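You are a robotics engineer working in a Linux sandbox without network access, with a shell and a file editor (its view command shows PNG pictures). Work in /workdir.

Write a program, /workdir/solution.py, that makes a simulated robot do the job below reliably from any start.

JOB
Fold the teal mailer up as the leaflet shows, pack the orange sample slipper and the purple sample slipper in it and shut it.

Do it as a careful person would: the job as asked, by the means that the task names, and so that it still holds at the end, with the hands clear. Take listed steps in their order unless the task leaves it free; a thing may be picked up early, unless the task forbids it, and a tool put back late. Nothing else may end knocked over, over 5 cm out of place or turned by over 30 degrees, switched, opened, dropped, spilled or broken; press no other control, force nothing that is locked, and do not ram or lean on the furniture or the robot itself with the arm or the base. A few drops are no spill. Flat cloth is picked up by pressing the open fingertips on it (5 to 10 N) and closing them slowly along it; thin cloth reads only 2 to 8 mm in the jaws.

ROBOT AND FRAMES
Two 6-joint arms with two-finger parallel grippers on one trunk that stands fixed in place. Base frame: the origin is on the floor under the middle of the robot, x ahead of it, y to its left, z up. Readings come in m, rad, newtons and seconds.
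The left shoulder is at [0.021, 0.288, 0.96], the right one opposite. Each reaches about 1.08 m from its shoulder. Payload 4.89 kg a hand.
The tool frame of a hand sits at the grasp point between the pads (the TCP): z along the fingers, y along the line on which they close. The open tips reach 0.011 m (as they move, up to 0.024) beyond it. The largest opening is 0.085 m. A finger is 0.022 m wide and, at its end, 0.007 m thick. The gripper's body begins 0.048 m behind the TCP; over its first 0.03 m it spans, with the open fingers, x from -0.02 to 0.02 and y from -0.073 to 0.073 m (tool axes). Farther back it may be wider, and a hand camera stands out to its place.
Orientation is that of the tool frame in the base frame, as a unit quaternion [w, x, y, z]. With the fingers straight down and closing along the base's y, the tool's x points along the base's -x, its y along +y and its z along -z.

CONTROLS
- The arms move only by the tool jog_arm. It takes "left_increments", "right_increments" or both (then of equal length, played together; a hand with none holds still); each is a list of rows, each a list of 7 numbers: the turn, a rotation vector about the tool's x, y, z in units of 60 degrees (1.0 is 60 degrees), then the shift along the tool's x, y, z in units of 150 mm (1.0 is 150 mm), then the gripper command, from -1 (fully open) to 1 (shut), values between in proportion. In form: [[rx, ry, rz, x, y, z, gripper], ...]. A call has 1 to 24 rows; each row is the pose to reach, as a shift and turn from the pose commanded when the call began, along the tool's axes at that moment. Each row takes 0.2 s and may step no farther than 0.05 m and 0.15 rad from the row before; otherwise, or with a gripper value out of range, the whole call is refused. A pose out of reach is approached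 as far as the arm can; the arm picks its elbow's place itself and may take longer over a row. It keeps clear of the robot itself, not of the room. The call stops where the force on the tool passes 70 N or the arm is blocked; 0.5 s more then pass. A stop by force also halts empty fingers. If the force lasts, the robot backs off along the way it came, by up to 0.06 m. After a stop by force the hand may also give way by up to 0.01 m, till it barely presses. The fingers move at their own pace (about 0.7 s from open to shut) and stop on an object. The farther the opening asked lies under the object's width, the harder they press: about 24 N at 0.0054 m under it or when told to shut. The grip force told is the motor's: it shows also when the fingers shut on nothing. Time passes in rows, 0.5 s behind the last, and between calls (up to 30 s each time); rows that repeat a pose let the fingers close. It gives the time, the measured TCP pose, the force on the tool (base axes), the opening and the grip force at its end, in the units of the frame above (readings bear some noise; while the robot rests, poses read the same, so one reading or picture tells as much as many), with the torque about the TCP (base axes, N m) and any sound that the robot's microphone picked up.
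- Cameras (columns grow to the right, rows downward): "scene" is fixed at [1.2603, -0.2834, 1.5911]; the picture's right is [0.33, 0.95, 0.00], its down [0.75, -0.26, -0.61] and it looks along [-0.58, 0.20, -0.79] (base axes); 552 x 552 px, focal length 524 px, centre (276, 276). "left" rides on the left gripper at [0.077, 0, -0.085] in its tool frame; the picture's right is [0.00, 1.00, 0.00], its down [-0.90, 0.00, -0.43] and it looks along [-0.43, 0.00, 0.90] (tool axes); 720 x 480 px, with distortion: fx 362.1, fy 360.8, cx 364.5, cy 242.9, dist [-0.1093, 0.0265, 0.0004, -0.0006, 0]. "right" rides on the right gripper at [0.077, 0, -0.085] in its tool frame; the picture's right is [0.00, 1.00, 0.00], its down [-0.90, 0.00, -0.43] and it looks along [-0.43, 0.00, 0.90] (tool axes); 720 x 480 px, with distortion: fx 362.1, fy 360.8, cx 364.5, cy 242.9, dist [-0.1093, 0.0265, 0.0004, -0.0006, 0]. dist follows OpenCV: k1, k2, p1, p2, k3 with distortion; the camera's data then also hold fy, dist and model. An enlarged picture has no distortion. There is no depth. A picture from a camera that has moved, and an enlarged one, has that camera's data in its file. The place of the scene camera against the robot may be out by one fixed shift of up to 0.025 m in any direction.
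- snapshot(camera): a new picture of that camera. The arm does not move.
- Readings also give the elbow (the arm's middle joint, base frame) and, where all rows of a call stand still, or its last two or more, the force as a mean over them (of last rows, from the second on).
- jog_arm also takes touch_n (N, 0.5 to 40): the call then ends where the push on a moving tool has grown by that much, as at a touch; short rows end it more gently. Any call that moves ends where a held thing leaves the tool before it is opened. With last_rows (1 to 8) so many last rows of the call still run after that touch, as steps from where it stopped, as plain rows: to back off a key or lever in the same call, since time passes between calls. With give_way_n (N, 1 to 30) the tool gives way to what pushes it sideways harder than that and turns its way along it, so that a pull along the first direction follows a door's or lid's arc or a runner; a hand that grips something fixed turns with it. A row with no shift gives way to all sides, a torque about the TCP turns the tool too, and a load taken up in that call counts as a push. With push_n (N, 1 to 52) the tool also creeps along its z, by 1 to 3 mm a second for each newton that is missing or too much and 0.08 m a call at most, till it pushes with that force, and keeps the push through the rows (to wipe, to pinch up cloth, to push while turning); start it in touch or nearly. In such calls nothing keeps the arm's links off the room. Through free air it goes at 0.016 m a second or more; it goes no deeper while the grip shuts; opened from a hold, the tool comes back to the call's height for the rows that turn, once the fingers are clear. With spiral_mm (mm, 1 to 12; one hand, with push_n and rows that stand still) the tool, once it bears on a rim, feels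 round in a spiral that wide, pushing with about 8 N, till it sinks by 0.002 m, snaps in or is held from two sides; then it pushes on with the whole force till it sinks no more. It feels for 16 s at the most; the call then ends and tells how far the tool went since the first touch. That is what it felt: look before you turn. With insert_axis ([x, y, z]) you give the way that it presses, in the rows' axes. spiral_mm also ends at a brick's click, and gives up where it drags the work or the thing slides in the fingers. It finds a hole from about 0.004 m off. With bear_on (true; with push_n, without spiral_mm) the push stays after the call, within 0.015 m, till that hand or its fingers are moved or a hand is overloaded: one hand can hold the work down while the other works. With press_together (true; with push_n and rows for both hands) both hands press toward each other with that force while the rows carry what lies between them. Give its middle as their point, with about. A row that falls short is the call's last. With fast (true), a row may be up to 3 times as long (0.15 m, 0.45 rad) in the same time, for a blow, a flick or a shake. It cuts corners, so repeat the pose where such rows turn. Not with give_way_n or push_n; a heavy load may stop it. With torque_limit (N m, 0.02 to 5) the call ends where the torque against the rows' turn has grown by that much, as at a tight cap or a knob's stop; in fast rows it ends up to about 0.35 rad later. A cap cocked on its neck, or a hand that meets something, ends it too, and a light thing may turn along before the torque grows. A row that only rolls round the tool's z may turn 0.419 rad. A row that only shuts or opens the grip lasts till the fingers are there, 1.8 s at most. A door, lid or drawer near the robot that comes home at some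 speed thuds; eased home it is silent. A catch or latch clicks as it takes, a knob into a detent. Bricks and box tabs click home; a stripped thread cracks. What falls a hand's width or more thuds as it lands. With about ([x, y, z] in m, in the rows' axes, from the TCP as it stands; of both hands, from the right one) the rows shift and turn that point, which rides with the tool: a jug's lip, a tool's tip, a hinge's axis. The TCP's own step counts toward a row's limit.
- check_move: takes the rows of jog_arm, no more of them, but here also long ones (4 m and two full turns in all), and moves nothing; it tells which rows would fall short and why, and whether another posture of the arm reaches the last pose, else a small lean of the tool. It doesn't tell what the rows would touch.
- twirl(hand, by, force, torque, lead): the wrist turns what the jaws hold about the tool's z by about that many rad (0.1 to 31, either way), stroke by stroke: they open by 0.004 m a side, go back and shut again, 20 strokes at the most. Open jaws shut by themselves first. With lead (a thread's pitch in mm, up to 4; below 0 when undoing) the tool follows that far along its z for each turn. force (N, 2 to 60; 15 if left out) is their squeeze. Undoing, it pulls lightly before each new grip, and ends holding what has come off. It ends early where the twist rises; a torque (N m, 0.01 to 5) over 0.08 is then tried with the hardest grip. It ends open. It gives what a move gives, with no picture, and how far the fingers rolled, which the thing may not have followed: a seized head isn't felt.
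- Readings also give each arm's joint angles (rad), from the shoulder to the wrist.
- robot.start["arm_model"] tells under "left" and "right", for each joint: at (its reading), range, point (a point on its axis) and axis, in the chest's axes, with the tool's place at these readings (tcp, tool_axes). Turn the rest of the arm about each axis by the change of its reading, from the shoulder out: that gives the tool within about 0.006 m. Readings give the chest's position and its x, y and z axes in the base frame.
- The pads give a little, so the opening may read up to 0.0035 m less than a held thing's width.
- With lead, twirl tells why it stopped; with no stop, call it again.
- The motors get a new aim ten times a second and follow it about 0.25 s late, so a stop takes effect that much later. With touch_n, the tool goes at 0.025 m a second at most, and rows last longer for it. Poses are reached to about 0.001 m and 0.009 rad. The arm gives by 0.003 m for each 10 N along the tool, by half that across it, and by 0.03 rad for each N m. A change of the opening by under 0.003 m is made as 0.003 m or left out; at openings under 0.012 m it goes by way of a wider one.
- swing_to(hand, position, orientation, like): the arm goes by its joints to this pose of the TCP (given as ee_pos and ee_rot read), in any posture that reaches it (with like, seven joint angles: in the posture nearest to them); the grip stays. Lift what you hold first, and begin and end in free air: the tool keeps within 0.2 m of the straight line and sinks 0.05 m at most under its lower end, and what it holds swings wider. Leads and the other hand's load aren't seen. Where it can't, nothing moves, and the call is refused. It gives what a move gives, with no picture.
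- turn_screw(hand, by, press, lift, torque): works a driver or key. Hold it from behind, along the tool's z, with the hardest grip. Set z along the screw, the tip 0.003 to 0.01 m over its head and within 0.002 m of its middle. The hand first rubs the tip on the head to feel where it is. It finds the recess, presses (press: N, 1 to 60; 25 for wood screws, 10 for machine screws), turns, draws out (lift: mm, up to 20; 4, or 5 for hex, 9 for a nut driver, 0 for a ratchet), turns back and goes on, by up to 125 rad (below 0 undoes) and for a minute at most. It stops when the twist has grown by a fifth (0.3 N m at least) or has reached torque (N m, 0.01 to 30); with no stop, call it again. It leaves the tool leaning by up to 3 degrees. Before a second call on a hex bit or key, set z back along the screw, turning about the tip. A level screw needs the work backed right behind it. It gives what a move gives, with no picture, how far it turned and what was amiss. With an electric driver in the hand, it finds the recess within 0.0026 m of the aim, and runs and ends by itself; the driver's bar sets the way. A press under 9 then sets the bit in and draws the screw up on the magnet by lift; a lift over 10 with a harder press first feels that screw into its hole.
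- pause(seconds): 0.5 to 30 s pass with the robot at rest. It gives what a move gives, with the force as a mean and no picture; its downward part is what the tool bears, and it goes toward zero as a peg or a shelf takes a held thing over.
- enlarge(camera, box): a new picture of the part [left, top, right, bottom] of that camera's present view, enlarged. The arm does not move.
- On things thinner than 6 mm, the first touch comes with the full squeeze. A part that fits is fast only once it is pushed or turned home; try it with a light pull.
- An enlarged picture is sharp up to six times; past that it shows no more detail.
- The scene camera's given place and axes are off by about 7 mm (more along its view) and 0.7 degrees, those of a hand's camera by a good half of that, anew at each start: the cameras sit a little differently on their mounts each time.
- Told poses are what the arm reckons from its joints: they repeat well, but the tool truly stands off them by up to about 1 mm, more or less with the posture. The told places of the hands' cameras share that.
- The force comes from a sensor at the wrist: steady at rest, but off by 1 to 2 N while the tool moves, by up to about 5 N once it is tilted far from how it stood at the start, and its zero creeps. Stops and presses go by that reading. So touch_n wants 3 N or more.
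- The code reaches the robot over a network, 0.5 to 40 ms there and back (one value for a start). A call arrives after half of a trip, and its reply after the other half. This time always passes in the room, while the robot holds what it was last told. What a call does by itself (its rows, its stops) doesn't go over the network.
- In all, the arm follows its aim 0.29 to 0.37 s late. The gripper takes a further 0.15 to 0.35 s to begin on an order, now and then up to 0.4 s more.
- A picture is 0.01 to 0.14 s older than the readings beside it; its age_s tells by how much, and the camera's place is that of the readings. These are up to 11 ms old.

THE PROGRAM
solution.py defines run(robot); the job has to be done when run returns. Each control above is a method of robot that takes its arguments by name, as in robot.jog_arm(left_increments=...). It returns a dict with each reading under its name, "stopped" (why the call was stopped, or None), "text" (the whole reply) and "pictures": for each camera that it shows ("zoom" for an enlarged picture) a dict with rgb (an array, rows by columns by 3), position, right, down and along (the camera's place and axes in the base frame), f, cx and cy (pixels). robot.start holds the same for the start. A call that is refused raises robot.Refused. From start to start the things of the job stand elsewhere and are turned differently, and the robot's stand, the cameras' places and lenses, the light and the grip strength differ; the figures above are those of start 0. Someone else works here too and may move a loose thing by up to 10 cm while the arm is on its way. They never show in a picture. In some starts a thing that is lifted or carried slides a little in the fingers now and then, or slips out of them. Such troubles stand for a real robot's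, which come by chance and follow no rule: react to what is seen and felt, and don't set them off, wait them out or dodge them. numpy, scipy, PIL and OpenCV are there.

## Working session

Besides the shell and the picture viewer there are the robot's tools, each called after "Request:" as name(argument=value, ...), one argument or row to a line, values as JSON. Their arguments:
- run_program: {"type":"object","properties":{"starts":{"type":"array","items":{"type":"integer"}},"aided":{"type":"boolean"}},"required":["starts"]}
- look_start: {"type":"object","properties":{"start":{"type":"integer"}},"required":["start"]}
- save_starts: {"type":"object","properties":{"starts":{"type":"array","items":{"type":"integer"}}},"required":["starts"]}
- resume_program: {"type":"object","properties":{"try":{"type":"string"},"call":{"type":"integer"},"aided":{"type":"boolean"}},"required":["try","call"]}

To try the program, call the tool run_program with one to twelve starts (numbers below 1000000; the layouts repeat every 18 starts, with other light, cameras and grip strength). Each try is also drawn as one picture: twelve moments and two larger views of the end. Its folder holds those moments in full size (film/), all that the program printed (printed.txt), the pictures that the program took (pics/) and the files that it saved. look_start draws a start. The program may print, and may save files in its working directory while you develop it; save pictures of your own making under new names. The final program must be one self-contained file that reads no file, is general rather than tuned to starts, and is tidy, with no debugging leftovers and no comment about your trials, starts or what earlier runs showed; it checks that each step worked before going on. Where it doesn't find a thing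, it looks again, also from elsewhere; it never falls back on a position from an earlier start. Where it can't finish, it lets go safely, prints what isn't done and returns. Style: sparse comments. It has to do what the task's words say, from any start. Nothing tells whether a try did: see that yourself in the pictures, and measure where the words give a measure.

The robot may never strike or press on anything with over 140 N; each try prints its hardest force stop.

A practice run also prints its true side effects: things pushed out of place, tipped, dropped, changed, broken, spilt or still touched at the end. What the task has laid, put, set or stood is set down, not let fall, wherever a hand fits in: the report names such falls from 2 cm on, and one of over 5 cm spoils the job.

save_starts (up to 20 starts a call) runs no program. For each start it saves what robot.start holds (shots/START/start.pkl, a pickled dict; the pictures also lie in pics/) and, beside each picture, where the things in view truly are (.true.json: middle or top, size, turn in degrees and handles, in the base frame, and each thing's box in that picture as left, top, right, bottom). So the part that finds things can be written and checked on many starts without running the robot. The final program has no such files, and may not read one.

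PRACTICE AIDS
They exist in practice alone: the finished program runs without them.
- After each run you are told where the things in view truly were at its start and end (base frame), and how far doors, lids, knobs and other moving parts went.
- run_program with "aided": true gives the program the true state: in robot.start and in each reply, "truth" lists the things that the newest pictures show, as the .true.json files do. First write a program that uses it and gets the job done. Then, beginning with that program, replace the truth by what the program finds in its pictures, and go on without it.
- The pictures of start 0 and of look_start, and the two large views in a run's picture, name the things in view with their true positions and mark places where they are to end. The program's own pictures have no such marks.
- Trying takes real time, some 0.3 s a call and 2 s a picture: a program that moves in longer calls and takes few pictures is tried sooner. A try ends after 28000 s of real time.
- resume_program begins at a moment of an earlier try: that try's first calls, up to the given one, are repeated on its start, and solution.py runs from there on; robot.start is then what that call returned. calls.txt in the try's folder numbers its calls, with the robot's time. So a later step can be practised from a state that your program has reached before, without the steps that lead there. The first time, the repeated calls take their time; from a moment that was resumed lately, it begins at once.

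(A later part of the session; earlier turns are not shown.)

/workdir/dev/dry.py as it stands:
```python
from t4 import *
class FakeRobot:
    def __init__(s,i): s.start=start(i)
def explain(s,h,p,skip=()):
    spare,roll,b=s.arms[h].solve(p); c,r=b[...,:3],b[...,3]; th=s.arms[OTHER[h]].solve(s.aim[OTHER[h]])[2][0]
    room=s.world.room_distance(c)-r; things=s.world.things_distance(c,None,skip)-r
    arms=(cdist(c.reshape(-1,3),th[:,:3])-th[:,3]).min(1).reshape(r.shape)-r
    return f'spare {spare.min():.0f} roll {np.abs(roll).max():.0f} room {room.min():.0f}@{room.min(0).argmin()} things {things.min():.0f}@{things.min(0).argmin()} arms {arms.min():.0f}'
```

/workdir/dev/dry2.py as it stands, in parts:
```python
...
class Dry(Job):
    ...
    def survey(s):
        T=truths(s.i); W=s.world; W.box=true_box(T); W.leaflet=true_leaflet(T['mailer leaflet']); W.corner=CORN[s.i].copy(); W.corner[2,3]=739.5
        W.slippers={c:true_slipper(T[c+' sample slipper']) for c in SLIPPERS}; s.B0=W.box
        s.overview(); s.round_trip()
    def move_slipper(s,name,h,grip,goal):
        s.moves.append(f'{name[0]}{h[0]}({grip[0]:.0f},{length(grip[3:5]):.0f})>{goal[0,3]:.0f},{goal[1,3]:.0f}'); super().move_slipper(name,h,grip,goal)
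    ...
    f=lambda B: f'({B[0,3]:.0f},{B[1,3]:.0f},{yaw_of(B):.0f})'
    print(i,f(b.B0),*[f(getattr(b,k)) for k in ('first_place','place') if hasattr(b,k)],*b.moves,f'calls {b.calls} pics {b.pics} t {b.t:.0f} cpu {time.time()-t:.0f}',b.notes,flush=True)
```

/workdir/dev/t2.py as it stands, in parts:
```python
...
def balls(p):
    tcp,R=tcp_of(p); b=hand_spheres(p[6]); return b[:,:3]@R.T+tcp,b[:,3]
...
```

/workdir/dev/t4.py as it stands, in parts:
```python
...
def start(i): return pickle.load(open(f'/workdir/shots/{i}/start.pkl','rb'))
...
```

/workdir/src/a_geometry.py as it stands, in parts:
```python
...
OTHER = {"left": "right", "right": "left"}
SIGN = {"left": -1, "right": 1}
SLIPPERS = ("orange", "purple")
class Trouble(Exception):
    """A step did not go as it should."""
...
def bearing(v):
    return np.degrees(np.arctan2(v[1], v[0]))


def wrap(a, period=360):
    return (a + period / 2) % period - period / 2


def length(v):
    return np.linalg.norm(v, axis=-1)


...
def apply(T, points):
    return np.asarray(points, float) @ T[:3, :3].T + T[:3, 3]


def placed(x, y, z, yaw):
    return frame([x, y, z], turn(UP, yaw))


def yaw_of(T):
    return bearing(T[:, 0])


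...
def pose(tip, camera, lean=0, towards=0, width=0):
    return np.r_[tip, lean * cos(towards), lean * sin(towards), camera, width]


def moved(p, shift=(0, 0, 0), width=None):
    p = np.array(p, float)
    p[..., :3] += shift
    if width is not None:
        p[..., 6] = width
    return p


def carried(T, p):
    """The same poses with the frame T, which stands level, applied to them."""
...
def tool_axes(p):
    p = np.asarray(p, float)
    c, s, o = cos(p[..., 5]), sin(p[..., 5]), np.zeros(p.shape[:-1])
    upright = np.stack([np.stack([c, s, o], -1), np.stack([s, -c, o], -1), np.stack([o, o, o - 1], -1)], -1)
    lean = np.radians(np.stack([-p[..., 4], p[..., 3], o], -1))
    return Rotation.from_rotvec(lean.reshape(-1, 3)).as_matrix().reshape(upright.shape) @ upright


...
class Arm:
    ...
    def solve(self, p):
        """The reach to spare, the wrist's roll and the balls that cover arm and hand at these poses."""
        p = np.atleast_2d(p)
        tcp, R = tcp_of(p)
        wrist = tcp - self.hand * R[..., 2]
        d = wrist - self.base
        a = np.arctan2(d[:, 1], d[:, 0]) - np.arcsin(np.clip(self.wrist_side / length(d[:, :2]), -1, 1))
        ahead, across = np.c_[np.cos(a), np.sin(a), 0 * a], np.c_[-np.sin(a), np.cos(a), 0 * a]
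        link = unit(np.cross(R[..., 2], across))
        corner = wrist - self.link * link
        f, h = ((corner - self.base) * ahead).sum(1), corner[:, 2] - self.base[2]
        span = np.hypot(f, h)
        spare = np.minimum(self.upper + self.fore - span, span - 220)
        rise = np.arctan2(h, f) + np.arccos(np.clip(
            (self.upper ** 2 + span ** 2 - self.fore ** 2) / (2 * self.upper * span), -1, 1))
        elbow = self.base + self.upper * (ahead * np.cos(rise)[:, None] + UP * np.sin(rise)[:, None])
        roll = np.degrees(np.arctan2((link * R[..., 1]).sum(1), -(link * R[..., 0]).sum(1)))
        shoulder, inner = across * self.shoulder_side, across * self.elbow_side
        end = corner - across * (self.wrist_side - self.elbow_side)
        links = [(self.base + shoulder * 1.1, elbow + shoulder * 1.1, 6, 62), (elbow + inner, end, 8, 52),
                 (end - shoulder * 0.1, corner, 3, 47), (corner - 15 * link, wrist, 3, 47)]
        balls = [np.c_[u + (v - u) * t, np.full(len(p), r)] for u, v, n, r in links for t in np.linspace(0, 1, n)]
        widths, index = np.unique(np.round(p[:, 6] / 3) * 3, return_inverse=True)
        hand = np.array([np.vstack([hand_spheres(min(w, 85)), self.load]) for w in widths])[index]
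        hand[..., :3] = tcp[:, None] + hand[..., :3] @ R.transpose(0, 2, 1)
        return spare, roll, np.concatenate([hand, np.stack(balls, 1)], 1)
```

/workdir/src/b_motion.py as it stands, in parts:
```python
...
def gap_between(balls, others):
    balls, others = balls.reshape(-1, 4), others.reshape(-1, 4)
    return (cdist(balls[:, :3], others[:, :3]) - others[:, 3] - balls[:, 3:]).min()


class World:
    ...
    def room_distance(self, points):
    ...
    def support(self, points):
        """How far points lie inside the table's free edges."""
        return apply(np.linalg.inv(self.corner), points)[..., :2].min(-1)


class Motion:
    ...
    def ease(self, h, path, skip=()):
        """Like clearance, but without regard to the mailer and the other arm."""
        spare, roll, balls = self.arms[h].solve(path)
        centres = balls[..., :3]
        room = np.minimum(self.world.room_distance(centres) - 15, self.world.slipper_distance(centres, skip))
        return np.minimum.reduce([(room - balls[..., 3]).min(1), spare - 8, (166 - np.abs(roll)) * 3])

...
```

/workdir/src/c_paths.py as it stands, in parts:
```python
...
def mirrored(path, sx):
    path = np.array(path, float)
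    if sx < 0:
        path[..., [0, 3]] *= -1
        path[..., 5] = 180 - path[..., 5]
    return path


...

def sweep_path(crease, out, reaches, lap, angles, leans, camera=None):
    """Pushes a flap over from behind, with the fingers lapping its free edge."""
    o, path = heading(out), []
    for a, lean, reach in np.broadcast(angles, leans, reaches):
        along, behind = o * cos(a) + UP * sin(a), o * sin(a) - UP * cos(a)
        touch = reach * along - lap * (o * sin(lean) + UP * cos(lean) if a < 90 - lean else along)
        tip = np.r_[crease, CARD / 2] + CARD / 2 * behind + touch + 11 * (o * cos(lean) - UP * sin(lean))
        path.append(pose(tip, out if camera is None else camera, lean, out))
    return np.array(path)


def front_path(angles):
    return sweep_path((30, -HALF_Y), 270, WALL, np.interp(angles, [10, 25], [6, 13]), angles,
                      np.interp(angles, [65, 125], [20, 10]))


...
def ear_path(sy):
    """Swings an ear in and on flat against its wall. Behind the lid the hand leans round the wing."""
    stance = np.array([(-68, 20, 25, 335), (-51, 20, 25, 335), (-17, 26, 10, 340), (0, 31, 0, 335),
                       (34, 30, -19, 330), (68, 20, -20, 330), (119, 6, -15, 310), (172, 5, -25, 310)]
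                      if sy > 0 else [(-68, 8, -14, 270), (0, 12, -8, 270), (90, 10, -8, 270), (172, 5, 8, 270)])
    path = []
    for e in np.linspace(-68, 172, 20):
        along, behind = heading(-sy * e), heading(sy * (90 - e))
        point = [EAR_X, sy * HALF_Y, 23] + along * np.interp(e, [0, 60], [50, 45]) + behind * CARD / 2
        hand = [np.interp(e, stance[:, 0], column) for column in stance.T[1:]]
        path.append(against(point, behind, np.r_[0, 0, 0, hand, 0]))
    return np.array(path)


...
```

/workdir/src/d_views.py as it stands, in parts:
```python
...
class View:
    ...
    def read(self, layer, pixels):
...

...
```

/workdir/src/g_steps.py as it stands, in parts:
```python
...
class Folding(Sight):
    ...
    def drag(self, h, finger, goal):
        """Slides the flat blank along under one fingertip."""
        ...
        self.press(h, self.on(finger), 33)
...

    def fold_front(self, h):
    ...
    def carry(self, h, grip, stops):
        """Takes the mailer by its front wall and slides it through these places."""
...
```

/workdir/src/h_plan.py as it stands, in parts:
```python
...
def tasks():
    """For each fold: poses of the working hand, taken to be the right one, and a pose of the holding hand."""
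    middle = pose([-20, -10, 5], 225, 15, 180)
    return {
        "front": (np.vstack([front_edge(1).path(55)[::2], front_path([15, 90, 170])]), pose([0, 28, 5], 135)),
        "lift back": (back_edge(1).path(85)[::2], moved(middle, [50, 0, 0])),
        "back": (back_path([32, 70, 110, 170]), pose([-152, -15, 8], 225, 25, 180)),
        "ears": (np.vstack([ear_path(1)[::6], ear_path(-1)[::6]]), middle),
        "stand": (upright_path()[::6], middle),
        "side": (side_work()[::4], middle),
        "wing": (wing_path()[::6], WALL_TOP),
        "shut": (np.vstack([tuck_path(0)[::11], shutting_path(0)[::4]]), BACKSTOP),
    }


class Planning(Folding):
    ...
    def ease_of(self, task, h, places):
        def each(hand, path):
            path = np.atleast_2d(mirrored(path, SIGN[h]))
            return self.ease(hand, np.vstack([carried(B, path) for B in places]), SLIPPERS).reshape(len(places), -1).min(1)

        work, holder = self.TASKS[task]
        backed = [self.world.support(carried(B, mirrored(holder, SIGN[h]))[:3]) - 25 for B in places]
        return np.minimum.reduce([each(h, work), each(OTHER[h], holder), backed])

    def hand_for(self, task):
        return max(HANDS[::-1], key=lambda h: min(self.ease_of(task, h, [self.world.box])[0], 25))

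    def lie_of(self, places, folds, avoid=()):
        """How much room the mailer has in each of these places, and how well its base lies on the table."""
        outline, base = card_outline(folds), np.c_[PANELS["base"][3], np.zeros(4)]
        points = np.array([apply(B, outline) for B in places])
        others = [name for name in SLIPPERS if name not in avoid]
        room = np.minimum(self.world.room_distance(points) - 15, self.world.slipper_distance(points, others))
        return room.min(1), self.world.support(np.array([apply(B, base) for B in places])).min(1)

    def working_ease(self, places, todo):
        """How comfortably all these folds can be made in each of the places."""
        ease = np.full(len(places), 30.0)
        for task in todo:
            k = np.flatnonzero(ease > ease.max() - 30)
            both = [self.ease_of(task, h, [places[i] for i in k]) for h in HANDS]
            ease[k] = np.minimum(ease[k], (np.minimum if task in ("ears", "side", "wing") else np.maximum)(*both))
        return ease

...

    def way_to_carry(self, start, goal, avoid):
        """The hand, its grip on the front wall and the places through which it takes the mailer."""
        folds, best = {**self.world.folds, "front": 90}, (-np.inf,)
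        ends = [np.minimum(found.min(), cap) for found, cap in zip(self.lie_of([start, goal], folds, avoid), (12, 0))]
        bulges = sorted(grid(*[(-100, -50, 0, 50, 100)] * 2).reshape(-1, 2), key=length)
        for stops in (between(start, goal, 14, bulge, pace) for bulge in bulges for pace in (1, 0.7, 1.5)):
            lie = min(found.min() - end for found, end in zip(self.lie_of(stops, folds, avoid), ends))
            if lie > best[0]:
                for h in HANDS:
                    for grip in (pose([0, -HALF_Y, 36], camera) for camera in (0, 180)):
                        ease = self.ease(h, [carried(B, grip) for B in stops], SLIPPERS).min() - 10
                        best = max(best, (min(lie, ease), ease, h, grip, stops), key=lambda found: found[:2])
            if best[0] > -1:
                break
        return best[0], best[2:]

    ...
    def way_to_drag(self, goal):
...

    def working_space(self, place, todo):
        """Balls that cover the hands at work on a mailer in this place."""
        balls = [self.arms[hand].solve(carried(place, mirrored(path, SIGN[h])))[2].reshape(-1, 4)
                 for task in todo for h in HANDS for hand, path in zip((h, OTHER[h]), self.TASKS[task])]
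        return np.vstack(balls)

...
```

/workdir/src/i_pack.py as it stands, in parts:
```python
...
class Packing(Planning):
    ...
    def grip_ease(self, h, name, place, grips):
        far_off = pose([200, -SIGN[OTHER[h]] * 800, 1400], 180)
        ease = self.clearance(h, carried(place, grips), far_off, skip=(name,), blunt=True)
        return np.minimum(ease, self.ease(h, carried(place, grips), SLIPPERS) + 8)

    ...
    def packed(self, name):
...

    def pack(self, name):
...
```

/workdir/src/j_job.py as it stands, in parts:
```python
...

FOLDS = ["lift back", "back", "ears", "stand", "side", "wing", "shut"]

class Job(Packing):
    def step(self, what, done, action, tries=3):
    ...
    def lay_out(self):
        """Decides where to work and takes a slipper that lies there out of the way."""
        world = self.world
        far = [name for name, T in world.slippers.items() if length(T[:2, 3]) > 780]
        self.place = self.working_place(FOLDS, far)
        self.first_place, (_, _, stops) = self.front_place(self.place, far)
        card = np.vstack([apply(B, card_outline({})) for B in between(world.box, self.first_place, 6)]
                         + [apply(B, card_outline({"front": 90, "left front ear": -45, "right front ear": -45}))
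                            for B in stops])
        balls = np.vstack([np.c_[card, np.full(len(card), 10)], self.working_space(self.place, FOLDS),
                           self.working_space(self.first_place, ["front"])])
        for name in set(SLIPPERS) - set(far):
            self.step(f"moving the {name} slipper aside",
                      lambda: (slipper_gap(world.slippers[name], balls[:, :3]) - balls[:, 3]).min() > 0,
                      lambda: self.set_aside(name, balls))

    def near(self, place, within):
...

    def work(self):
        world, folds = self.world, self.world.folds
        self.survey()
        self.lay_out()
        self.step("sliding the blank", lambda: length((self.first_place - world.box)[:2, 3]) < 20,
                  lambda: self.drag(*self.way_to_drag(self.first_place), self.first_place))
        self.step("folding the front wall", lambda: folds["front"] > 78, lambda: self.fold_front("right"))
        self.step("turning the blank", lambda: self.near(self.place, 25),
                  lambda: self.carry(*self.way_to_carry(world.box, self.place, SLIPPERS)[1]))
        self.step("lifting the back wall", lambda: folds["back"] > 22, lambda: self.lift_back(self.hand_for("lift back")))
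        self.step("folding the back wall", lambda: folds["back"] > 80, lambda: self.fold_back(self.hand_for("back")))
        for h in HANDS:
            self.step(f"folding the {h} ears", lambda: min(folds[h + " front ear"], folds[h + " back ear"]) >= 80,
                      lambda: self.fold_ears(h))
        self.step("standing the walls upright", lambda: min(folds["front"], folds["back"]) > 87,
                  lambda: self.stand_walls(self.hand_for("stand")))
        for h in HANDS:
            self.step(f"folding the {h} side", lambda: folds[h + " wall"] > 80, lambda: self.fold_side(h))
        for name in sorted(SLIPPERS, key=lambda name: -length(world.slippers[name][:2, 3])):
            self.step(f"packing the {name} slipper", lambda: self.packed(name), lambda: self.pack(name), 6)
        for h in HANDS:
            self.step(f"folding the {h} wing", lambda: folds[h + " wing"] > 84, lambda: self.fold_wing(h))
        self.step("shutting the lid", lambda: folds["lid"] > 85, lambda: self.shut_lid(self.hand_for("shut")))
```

```bash
cd /workdir && rm -f .gitignore; mv src/e_steps.py dev/old_e_steps.py; sed -i 's/def sweep_path(crease, out, reaches, lap, /def sweep_path(crease, out, reaches, laps, /; s/for a, lean, reach in np.broadcast(angles, leans, reaches):/for a, lean, reach, lap in np.broadcast(angles, leans, reaches, laps):/' src/c_paths.py
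cat > dev/d.sh <<'E'
#!/bin/bash
# dry runs on two processors
cd /workdir/dev; export OMP_NUM_THREADS=1 OPENBLAS_NUM_THREADS=1
echo ${@:-$(seq 0 17)} | tr ' ' '\n' | xargs -P2 -I{} sh -c 'python3 dry2.py {} > /tmp/dry{}.txt 2>&1'
for i in ${@:-$(seq 0 17)}; do grep -v '\^\^\|~~\|^    \|^Traceback' /tmp/dry$i.txt | sed 's/File "\/workdir\/[a-z]*\///' | cut -c1-420; done
E
chmod +x dev/d.sh; dev/d.sh 4 1
```

```text
4 (698,18,-5) (698,18,-5) (532,12,-110) ol(29,8)>317,34 pl(29,22)>558,-11 ol(29,8)>501,10 calls 265 pics 55 t 532 cpu 5 {'fold_tuck<shut_lid r arms': -4, 'shut_lid r arms': -57}
  j_job.py", line 61, in <lambda>
  g_steps.py", line 183, in fold_ears
  b_motion.py", line 203, in travel
  b_motion.py", line 158, in route
a_geometry.Trouble: the left hand has no room at its goal
folding the left ears: the left hand has no room at its goal
1 (662,-501,-53) (542,-381,-53) (506,-246,-110) ol(29,8)>682,79 calls 102 pics 28 t 224 cpu 3 {'travel<overfold r spare': -8, 'overfold<fold_front r spare': -8}
```

```bash
cd /workdir && cat > dev/p1.py <<'E'
from dry2 import *
def make(i):
    R=FakeRobot(i); R.Refused=KeyError; b=Dry(R); b.i=i; b.calls=b.t=b.pics=0; b.notes={}; b.moves=[]; b.survey(); return b
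def why(b,task,h,B):
    o=[]; bs=[]
    for hand,path in zip((h,OTHER[h]),b.TASKS[task]):
        sp,ro,ba=b.arms[hand].solve(carried(B,mirrored(path,SIGN[h]))); bs.append(ba); t='' if hand==h else 'H'
        o+=[(sp.min()-8,t+'sp'),((166-np.abs(ro).max())*3,t+'ro'),((b.world.room_distance(ba[...,:3])-ba[...,3]).min()-15,t+'rm')]
    o.append((gap_between(bs[0],bs[1]),'AA'))
    o.sort(); return ','.join(f'{v:.0f}{k}' for v,k in o[:2] if v<20) or '-'
if __name__=='__main__':
  for i,P in ((4,[(532,12,-110),(532,12,-90),(470,12,-90),(470,12,-75)]),(1,[(506,-246,-110),(470,-200,-110),(470,-200,-90)]),(14,[(470,150,-90),(470,150,-75)])):
    b=make(i)
    for x,y,a in P:
        B=placed(x,y,739.5,a); print(i,x,y,a,' '.join(f"{t}[{why(b,t,'left',B)}|{why(b,t,'right',B)}]" for t in FOLDS))
E
cd dev && python3 p1.py
```

```text
4 532 12 -110 lift back[-9ro|-] back[-28ro,1sp|-] ears[11AA|11AA] stand[-|-] side[-|-] wing[-|-] shut[-|-53AA]
4 532 12 -90 lift back[-|-] back[13ro|14Hrm,17ro] ears[-1rm,11AA|11AA] stand[-|-] side[-|-] wing[-|-] shut[18AA|16AA]
4 470 12 -90 lift back[-|-] back[17ro|-] ears[0sp,1rm|11AA] stand[-|-] side[-|-] wing[-|-] shut[20AA|18AA]
4 470 12 -75 lift back[-|14ro] back[-|-8ro,10Hsp] ears[-1sp,11AA|11AA,19sp] stand[-|-] side[-|-] wing[-|-] shut[-8AA|-]
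1 506 -246 -110 lift back[-57sp,8rm|15ro] back[-144sp,-2Hsp|-0ro] ears[-15rm,-11sp|-112sp,11AA] stand[-70sp|-] side[-|3sp] wing[12Hsp|2sp] shut[-3sp,7AA|-109Hsp,16AA]
1 470 -200 -110 lift back[0sp,6rm|-] back[-86sp,-48Hsp|11ro] ears[5rm,11AA|-120sp,11AA] stand[-14sp|-] side[-|-41sp] wing[-10Hsp|-37sp] shut[16AA|-50Hsp,16AA]
1 470 -200 -90 lift back[-40rm|-18ro] back[-26sp|-25ro] ears[11AA|-119sp,11AA] stand[-|-] side[-|-] wing[-|-] shut[-32AA,16rm|-12sp,3Hsp]
14 470 150 -90 lift back[-1ro|-] back[-13ro|6sp] ears[-97sp,11AA|11AA] stand[-|-] side[-|-] wing[-|-] shut[-|-20AA]
14 470 150 -75 lift back[-|-] back[14ro|-39sp,-26Hsp] ears[-91sp,11AA|11AA] stand[-|-] side[-18sp|-] wing[-15sp|15Hsp] shut[-3Hsp,17AA|17AA]
```

```bash
cd /workdir/dev && python3 - <<'E'
from p1 import *
np.set_printoptions(precision=3)
m=start(4)['arm_model']['right']; print(np.degrees(m['range']).round().tolist()); print(np.array(m['point']).round(3).tolist(), np.degrees(m['at']).round())
b=make(4); a=b.arms['right']; print({k:np.round(v,0) for k,v in vars(a).items() if k!='load'})
np.set_printoptions(precision=0)
for B in (placed(506,-246,739.5,-110),placed(540,-230,739.5,-100)):
  for sy in (1,-1): print(a.solve(carried(B,ear_path(sy)))[0])
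E
```

```text
[[-170.0, 170.0], [-95.0, 112.0], [0.0, 0.0], [2.0, 164.0], [-66.0, 273.0], [-170.0, 170.0], [-175.0, 175.0]]
[[0.06, -0.42, 0.0], [0.024, -0.287, 0.0], [0.024, -0.287, 0.0], [0.102, -0.402, 0.423], [0.476, -0.301, 0.359], [0.442, -0.178, 0.359], [0.539, -0.152, 0.259]] [15.  6.  0. 93. 99. 90. 15.]
{'base': array([  60., -420.,  960.]), 'shoulder_side': np.float64(138.0), 'elbow_side': np.float64(7.0), 'wrist_side': np.float64(134.0), 'upper': np.float64(425.0), 'fore': np.float64(392.0), 'link': np.float64(100.0), 'hand': np.float64(242.0)}
[282. 278. 252. 214. 173. 122.  72.  25. -17. -25. -27. -25. -15.  -1.  16.  33.  34.  38.  41.  46.]
[-104. -107. -107. -103.  -96.  -84.  -72.  -61.  -49.  -36.  -24.  -12.   -2.   11.   28.   44.   59.   72.   82.   90.]
[241. 245. 269. 291. 252. 203. 155. 108.  65.  54.  48.  46.  51.  60.  73.  86.  85.  86.  88.  92.]
[-59. -57. -53. -44. -33. -18.  -5.   6.  18.  30.  40.  50.  58.  69.  85.  99. 112. 124. 133. 139.]
```

```bash
cd /workdir && python3 - <<'E'
def sub(p,a,b):
    s=open('/workdir/src/'+p).read(); assert a in s,(p,a); open('/workdir/src/'+p,'w').write(s.replace(a,b))
open('/workdir/dev/ed.py','w').write('''def sub(p,a,b):
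    import glob
    p=glob.glob('/workdir/src/'+p+'_*.py')[0] if len(p)==1 else '/workdir/'+p
    s=open(p).read(); assert a in s,(p,a); open(p,'w').write(s.replace(a,b))
def swap(p,a,z,b):
    import glob
    p=glob.glob('/workdir/src/'+p+'_*.py')[0] if len(p)==1 else '/workdir/'+p
    s=open(p).read(); i=s.index(a); j=s.index(z,i+1) if z else len(s); open(p,'w').write(s[:i]+b+s[j:])
''')
sub('a_geometry.py','span - 220','span - 165')
sub('c_paths.py','[(-68, 8, -14, 270), (0, 12, -8, 270), (90, 10, -8, 270), (172, 5, 8, 270)]','[(-68, 5, -3, 270), (0, 7, -3, 270), (90, 10, -6, 270), (172, 5, 8, 270)]')
sub('h_plan.py','''        def each(hand, path):
            path = np.atleast_2d(mirrored(path, SIGN[h]))
            return self.ease(hand, np.vstack([carried(B, path) for B in places]), SLIPPERS).reshape(len(places), -1).min(1)

        work, holder = self.TASKS[task]
        backed = [self.world.support(carried(B, mirrored(holder, SIGN[h]))[:3]) - 25 for B in places]
        return np.minimum.reduce([each(h, work), each(OTHER[h], holder), backed])
''','''        eases, balls = [], []
        for hand, path in zip((h, OTHER[h]), self.TASKS[task]):
            poses = np.vstack([carried(B, mirrored(path, SIGN[h])) for B in places])
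            eases.append(self.ease(hand, poses, SLIPPERS).reshape(len(places), -1).min(1))
            balls.append(self.arms[hand].solve(poses)[2].reshape(len(places), -1, 4))
        apart = [gap_between(*pair) + 12 for pair in zip(*balls)]
        return np.minimum.reduce(eases + [apart, self.world.support(poses[:, :3]) - 25])
''')
E
time dev/d.sh
```

```text
0 (650,-100,-15) (650,-100,-15) (425,-28,-90) ol(29,8)>352,335 pr(29,41)>457,-40 ol(29,8)>396,-16 calls 267 pics 55 t 538 cpu 6 {'fold_ears l room': -7}
  j_job.py", line 61, in <lambda>
  g_steps.py", line 183, in fold_ears
  b_motion.py", line 203, in travel
  b_motion.py", line 158, in route
a_geometry.Trouble: the right hand has no room at its goal
folding the right ears: the right hand has no room at its goal
1 (662,-501,-53) (542,-381,-53) (464,-245,-110) ol(29,8)>660,59 calls 121 pics 31 t 276 cpu 4 {'fold_ears r spare': -25}
2 (733,81,28) (733,81,28) (500,39,-90) ol(29,13)>307,312 pl(29,31)>532,27 ol(29,13)>471,51 calls 266 pics 55 t 537 cpu 6 {}
3 (785,5,67) (545,65,67) (475,20,-90) ol(29,8)>355,400 pr(29,51)>507,32 ol(29,8)>446,8 calls 273 pics 58 t 557 cpu 5 {'fold_ears l room': 0}
4 (698,18,-5) (698,18,-5) (413,-4,-90) ol(29,22)>282,301 pl(29,22)>445,-16 ol(29,22)>384,8 calls 269 pics 55 t 550 cpu 5 {}
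5 (745,20,-24) (745,20,-24) (504,32,-90) ol(29,8)>354,26 pl(29,41)>536,44 ol(29,8)>475,20 calls 264 pics 55 t 522 cpu 5 {}
6 (746,-161,-43) (746,-161,-43) (512,36,-90) ol(29,8)>628,317 pr(48,30)>824,-198 pr(29,22)>544,48 ol(29,8)>483,24 calls 277 pics 58 t 551 cpu 7 {'travel<move_slipper r spare': -1, 'move_slipper<move_slipper r spare': -17, 'travel<withdraw r spare': -17}
7 (805,7,46) (745,7,46) (443,-24,-90) ol(29,8)>380,332 pr(-48,20)>796,-122 pr(29,22)>475,-12 ol(29,8)>414,-36 calls 285 pics 61 t 580 cpu 8 {'travel<overfold r spare': -1, 'overfold<fold_front r spare': -1}
8 (709,-325,-44) (649,-295,-44) (530,-55,-100) ol(29,8)>714,266 pr(29,22)>560,-73 ol(29,8)>499,-62 calls 279 pics 58 t 568 cpu 6 {}
9 (831,201,61) (651,111,61) (476,82,-90) ol(29,13)>338,425 pl(29,41)>508,70 ol(29,13)>447,94 calls 271 pics 58 t 554 cpu 6 {'travel<overfold r spare': -3, 'overfold<fold_front r spare': -3, 'fold_front r spare': -1, 'travel<withdraw r spare': -1}
10 (674,-111,-89) (674,-111,-89) (502,40,-90) pr(29,22)>534,52 ol(29,8)>473,52 calls 256 pics 52 t 519 cpu 5 {}
11 (716,-53,5) (716,-53,5) (444,18,-90) ol(29,13)>313,303 pl(29,22)>476,6 ol(29,13)>415,30 calls 267 pics 55 t 541 cpu 6 {'fold_ears l room': -11}
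12 (749,92,41) (749,62,41) (482,21,-90) ol(29,8)>408,369 pr(29,22)>514,33 ol(29,8)>453,33 calls 277 pics 58 t 564 cpu 8 {'travel<overfold r spare': -3, 'overfold<fold_front r spare': -3, 'fold_front r spare': -3, 'travel<withdraw r spare': -3}
13 (779,25,13) (779,25,13) (535,-9,-100) ol(29,8)>383,35 pl(29,31)>565,-26 ol(29,8)>505,-16 calls 265 pics 55 t 530 cpu 6 {}
14 (732,121,14) (732,121,14) (462,118,-90) ol(29,8)>389,436 pl(29,22)>494,106 ol(29,8)>433,106 calls 264 pics 55 t 539 cpu 7 {}
15 (729,195,35) (729,165,35) (456,105,-90) ol(29,8)>359,416 pl(-15,20)>853,323 pl(29,22)>488,117 ol(29,8)>427,93 calls 284 pics 61 t 582 cpu 8 {'travel<overfold r spare': -4, 'overfold<fold_front r spare': -4, 'fold_front r spare': -7, 'travel<withdraw r spare': -7}
16 (693,-48,56) (663,-18,56) (496,-34,-90) ol(29,8)>306,185 pl(29,22)>528,-46 ol(29,8)>467,-46 calls 273 pics 58 t 551 cpu 7 {}
17 (801,-6,41) (771,-6,41) (537,-22,-100) ol(29,8)>357,-2 pr(29,51)>566,-39 ol(29,8)>511,-5 calls 275 pics 58 t 562 cpu 6 {'travel<overfold r spare': -3, 'overfold<fold_front r spare': -3, 'fold_front r spare': -3, 'travel<withdraw r spare': -3, 'move_slipper<move_slipper r spare': -3}
real	1m1.311s
user	1m54.076s
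sys	0m4.225s
```

```bash
cd /workdir/dev && python3 - <<'E'
from ed import *
sub('c','np.interp(angles, [65, 125], [20, 10])','np.interp(angles, [65, 125], [14, 10])')
sub('h','front_path([15, 90, 170])]), pose([0, 28, 5], 135))','front_path([12, 60, 170])]), pose([0, 28, 5], 135, 22, 90))')
sub('h','''        apart = [gap_between(*pair) + 12 for pair in zip(*balls)]''','''        apart = [gap_between(*pair) + (12 if task in ("wing", "shut") else 45) for pair in zip(*balls)]''')
swap('h','    def working_ease','    def way_to_carry','''    def discomfort(self, places, todo, start):
        """Adds up how far each of these folds, made by the better of its hands, falls short of easy."""
        total = np.array(start, float)
        for task, hands in todo:
            k = np.flatnonzero(total < total.min() + 120)
            ease = np.max([self.ease_of(task, h, [places[i] for i in k]) for h in hands], 0)
            total[np.setdiff1d(np.arange(len(total)), k)] = np.inf
            total[k] += (22 - ease).clip(0) ** 2 / 25
        return total

    def working_place(self, todo, avoid):
        folds = {**self.world.folds, "front": 90}
        places = [placed(*apply(self.world.corner, [u, v, 0]), yaw) for u in range(150, 421, 25)
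                  for v in range(120, 421, 25) for yaw in range(-130, -59, 10)]
        room, support = self.lie_of(places, folds, avoid)
        places = [B for B, r, s in zip(places, room, support) if r > 15 and s > 15]
        if not places:
            raise Trouble("there is no free place on the table to work in")
        awkward = [length(B[:2, 3] - [520, 0]) / 25 + abs(wrap(yaw_of(B) + 90 - bearing(B[:2, 3]) / 2)) / 4 for B in places]
        return places[np.argmin(self.discomfort(places, todo, awkward))]

''')
sub('h','''                 for task in todo for h in HANDS for hand''','''                 for task, hands in todo for h in hands for hand''')
sub('j','''FOLDS = ["lift back", "back", "ears", "stand", "side", "wing", "shut"]''','''FOLDS = ([(task, (h,)) for task in ("ears", "side", "wing") for h in HANDS]
         + [(task, HANDS) for task in ("lift back", "back", "stand", "shut")])''')
sub('j','["front"])])','[("front", ("right",))])])')
sub('i','''        return np.minimum(ease, self.ease(h, carried(place, grips), SLIPPERS) + 8)''','''        near = [grips, moved(grips, UP * 20), moved(grips, -45 * tool_axes(grips)[..., 2])]
        return np.minimum(ease, self.ease(h, carried(place, np.vstack(near)), SLIPPERS).reshape(3, -1).min(0) + 6)''')
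swap('j','    def work(self)',None,'''    def fold(self, what, done, task, hands, action):
        """Makes one fold, after moving the mailer if it lies where that fold cannot be made."""
        def attempt():
            ease, h = max((min(self.ease_of(task, h, [self.world.box])[0], 25), h) for h in hands)
            if ease < 0:
                place = self.working_place([(task, hands)] * 6 + self.todo, SLIPPERS)
                if not self.near(place, 15):
                    return self.carry(*self.way_to_carry(self.world.box, place, SLIPPERS)[1])
            action(h)

        self.step(what, done, attempt, 4)
        self.todo = [entry for entry in self.todo if entry != (task, hands)]

    def work(self):
        world, folds, self.todo = self.world, self.world.folds, FOLDS
        self.survey()
        self.lay_out()
        self.step("sliding the blank", lambda: length((self.first_place - world.box)[:2, 3]) < 20,
                  lambda: self.drag(*self.way_to_drag(self.first_place), self.first_place))
        self.step("folding the front wall", lambda: folds["front"] > 78, lambda: self.fold_front("right"))
        self.step("turning the blank", lambda: self.near(self.place, 25),
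                  lambda: self.carry(*self.way_to_carry(world.box, self.place, SLIPPERS)[1]))
        self.fold("lifting the back wall", lambda: folds["back"] > 22, "lift back", HANDS, self.lift_back)
        self.fold("folding the back wall", lambda: folds["back"] > 80, "back", HANDS, self.fold_back)
        for h in HANDS:
            self.fold(f"folding the {h} ears", lambda: min(folds[h + " front ear"], folds[h + " back ear"]) >= 80,
                      "ears", (h,), self.fold_ears)
        self.fold("standing the walls upright", lambda: min(folds["front"], folds["back"]) > 87,
                  "stand", HANDS, self.stand_walls)
        for h in HANDS:
            self.fold(f"folding the {h} side", lambda: folds[h + " wall"] > 80, "side", (h,), self.fold_side)
        for name in sorted(SLIPPERS, key=lambda name: -length(world.slippers[name][:2, 3])):
            self.step(f"packing the {name} slipper", lambda: self.packed(name), lambda: self.pack(name), 6)
        for h in HANDS:
            self.fold(f"folding the {h} wing", lambda: folds[h + " wing"] > 84, "wing", (h,), self.fold_wing)
        self.fold("shutting the lid", lambda: folds["lid"] > 85, "shut", HANDS, self.shut_lid)
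''')
swap('h','    def hand_for','    def lie_of','')
sub('dev/dry2.py',"    def move_slipper(","    def carry(s,h,grip,stops): s.moves.append(f'C{h[0]}>{stops[-1][0,3]:.0f},{stops[-1][1,3]:.0f},{yaw_of(stops[-1]):.0f}'); super().carry(h,grip,stops)\n    def move_slipper(")
sub('dev/dry2.py',"('first_place','place')","('first_place',)")
E
./d.sh
```

```text
0 (650,-100,-15) (650,-100,-15) ol(29,8)>352,335 Cl>432,-18,-90 pr(29,41)>464,-30 ol(29,8)>403,-6 calls 267 pics 55 t 539 cpu 7 {'fold_ears<attempt l room': -14}
1 (662,-501,-53) (512,-351,-53) ol(29,8)>682,79 Cr>476,-206,-110 Cr>494,-189,-80 pr(29,22)>524,-172 ol(29,8)>468,-206 calls 289 pics 61 t 597 cpu 12 {}
2 (733,81,28) (733,81,28) ol(29,8)>290,42 Cl>513,3,-90 pl(29,31)>545,-9 ol(29,8)>484,-9 calls 266 pics 55 t 532 cpu 7 {}
3 (785,5,67) (695,-55,67) ol(29,13)>295,250 Cr>470,5,-90 pr(29,51)>502,17 ol(29,13)>441,17 calls 274 pics 58 t 558 cpu 6 {}
4 (698,18,-5) (698,18,-5) Cl>523,5,-100 pl(29,22)>552,-12 ol(29,8)>496,22 calls 258 pics 52 t 526 cpu 6 {'fold_ears<attempt l room': -4}
5 (745,20,-24) (745,20,-24) ol(29,8)>384,26 Cl>524,27,-90 pl(29,41)>556,39 ol(29,8)>495,15 calls 264 pics 55 t 522 cpu 6 {}
6 (746,-161,-43) (716,-161,-43) ol(29,8)>628,317 Cr>524,12,-90 pr(48,40)>824,-198 pr(29,22)>556,24 ol(29,8)>495,0 calls 284 pics 61 t 567 cpu 8 {}
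  dry2.py", line 37, in move_slipper
  i_pack.py", line 43, in move_slipper
  b_motion.py", line 203, in travel
  b_motion.py", line 198, in route
a_geometry.Trouble: no free way for the right hand
packing the purple slipper: no free way for the right hand
7 (805,7,46) (745,-53,46) ol(-15,0)>383,362 Cr>450,11,-90 pr(-48,20)>796,-122 pr(29,22)>482,-1 calls 222 pics 46 t 451 cpu 7 {'fold_ears<attempt l room': -4}
8 (709,-325,-44) (619,-295,-44) ol(29,8)>689,204 Cr>502,-53,-90 pr(29,22)>534,-65 ol(29,8)>473,-65 calls 276 pics 58 t 562 cpu 6 {}
9 (831,201,61) (651,81,61) ol(29,13)>340,395 Cl>508,53,-90 pl(29,41)>540,41 ol(29,13)>479,65 calls 272 pics 58 t 552 cpu 6 {}
10 (674,-111,-89) (644,-111,-89) Cl>508,16,-90 pr(29,22)>540,28 ol(29,8)>479,28 calls 261 pics 55 t 525 cpu 5 {}
11 (716,-53,5) (716,-53,5) ol(29,13)>313,303 Cr>450,3,-90 pl(29,22)>482,-9 ol(29,13)>421,15 calls 267 pics 55 t 538 cpu 6 {'fold_ears<attempt l room': -6}
12 (749,92,41) (719,62,41) ol(29,8)>379,337 Cl>517,13,-90 pl(29,31)>549,25 ol(29,8)>488,25 calls 277 pics 58 t 564 cpu 7 {}
13 (779,25,13) (779,25,13) ol(29,8)>355,4 Cr>500,10,-90 pl(29,31)>532,-2 ol(29,8)>471,22 calls 265 pics 55 t 530 cpu 6 {}
14 (732,121,14) (732,121,14) ol(-15,10)>333,343 Cl>493,89,-90 pl(29,22)>525,77 ol(29,13)>464,101 calls 266 pics 55 t 543 cpu 7 {}
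15 (729,195,35) (699,165,35) ol(29,8)>362,386 Cl>486,104,-90 pl(-15,20)>853,323 pl(29,22)>518,116 ol(29,8)>457,92 calls 284 pics 61 t 576 cpu 9 {}
16 (693,-48,56) (693,-48,56) ol(29,8)>292,35 Cr>512,-25,-90 pl(29,22)>544,-37 ol(29,8)>483,-13 calls 267 pics 55 t 543 cpu 7 {'fold_ears<attempt l room': -11}
17 (801,-6,41) (741,-6,41) ol(29,13)>327,238 Cr>502,23,-90 pl(29,51)>777,-92 pr(29,22)>534,35 ol(29,13)>473,35 calls 287 pics 61 t 586 cpu 7 {}
```

```bash
cd /workdir && ls && wc -l src/*.py dev/*.py && ls runs | tail -5
```

```text
dev
pics
runs
shots
solution.py
src
start0
   268 src/a_geometry.py
   206 src/b_motion.py
   166 src/c_paths.py
   145 src/d_views.py
    85 src/f_sight.py
   277 src/g_steps.py
   124 src/h_plan.py
    77 src/i_pack.py
    84 src/j_job.py
    68 dev/devtools.py
     8 dev/dry.py
    45 dev/dry2.py
     8 dev/ed.py
     9 dev/hands.py
    14 dev/lay.py
   106 dev/lib0.py
    18 dev/mont.py
   191 dev/old_e_steps.py
    15 dev/p1.py
    43 dev/s_pack.py
    31 dev/stance.py
   275 dev/steps.py
    11 dev/t1.py
    26 dev/t2.py
    21 dev/t3.py
    19 dev/t4.py
    11 dev/t5.py
    11 dev/t6.py
    18 dev/v1.py
    16 dev/vis0.py
  2396 total
043_start4
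044_start4
045_start4
046_start4
047_start4
```

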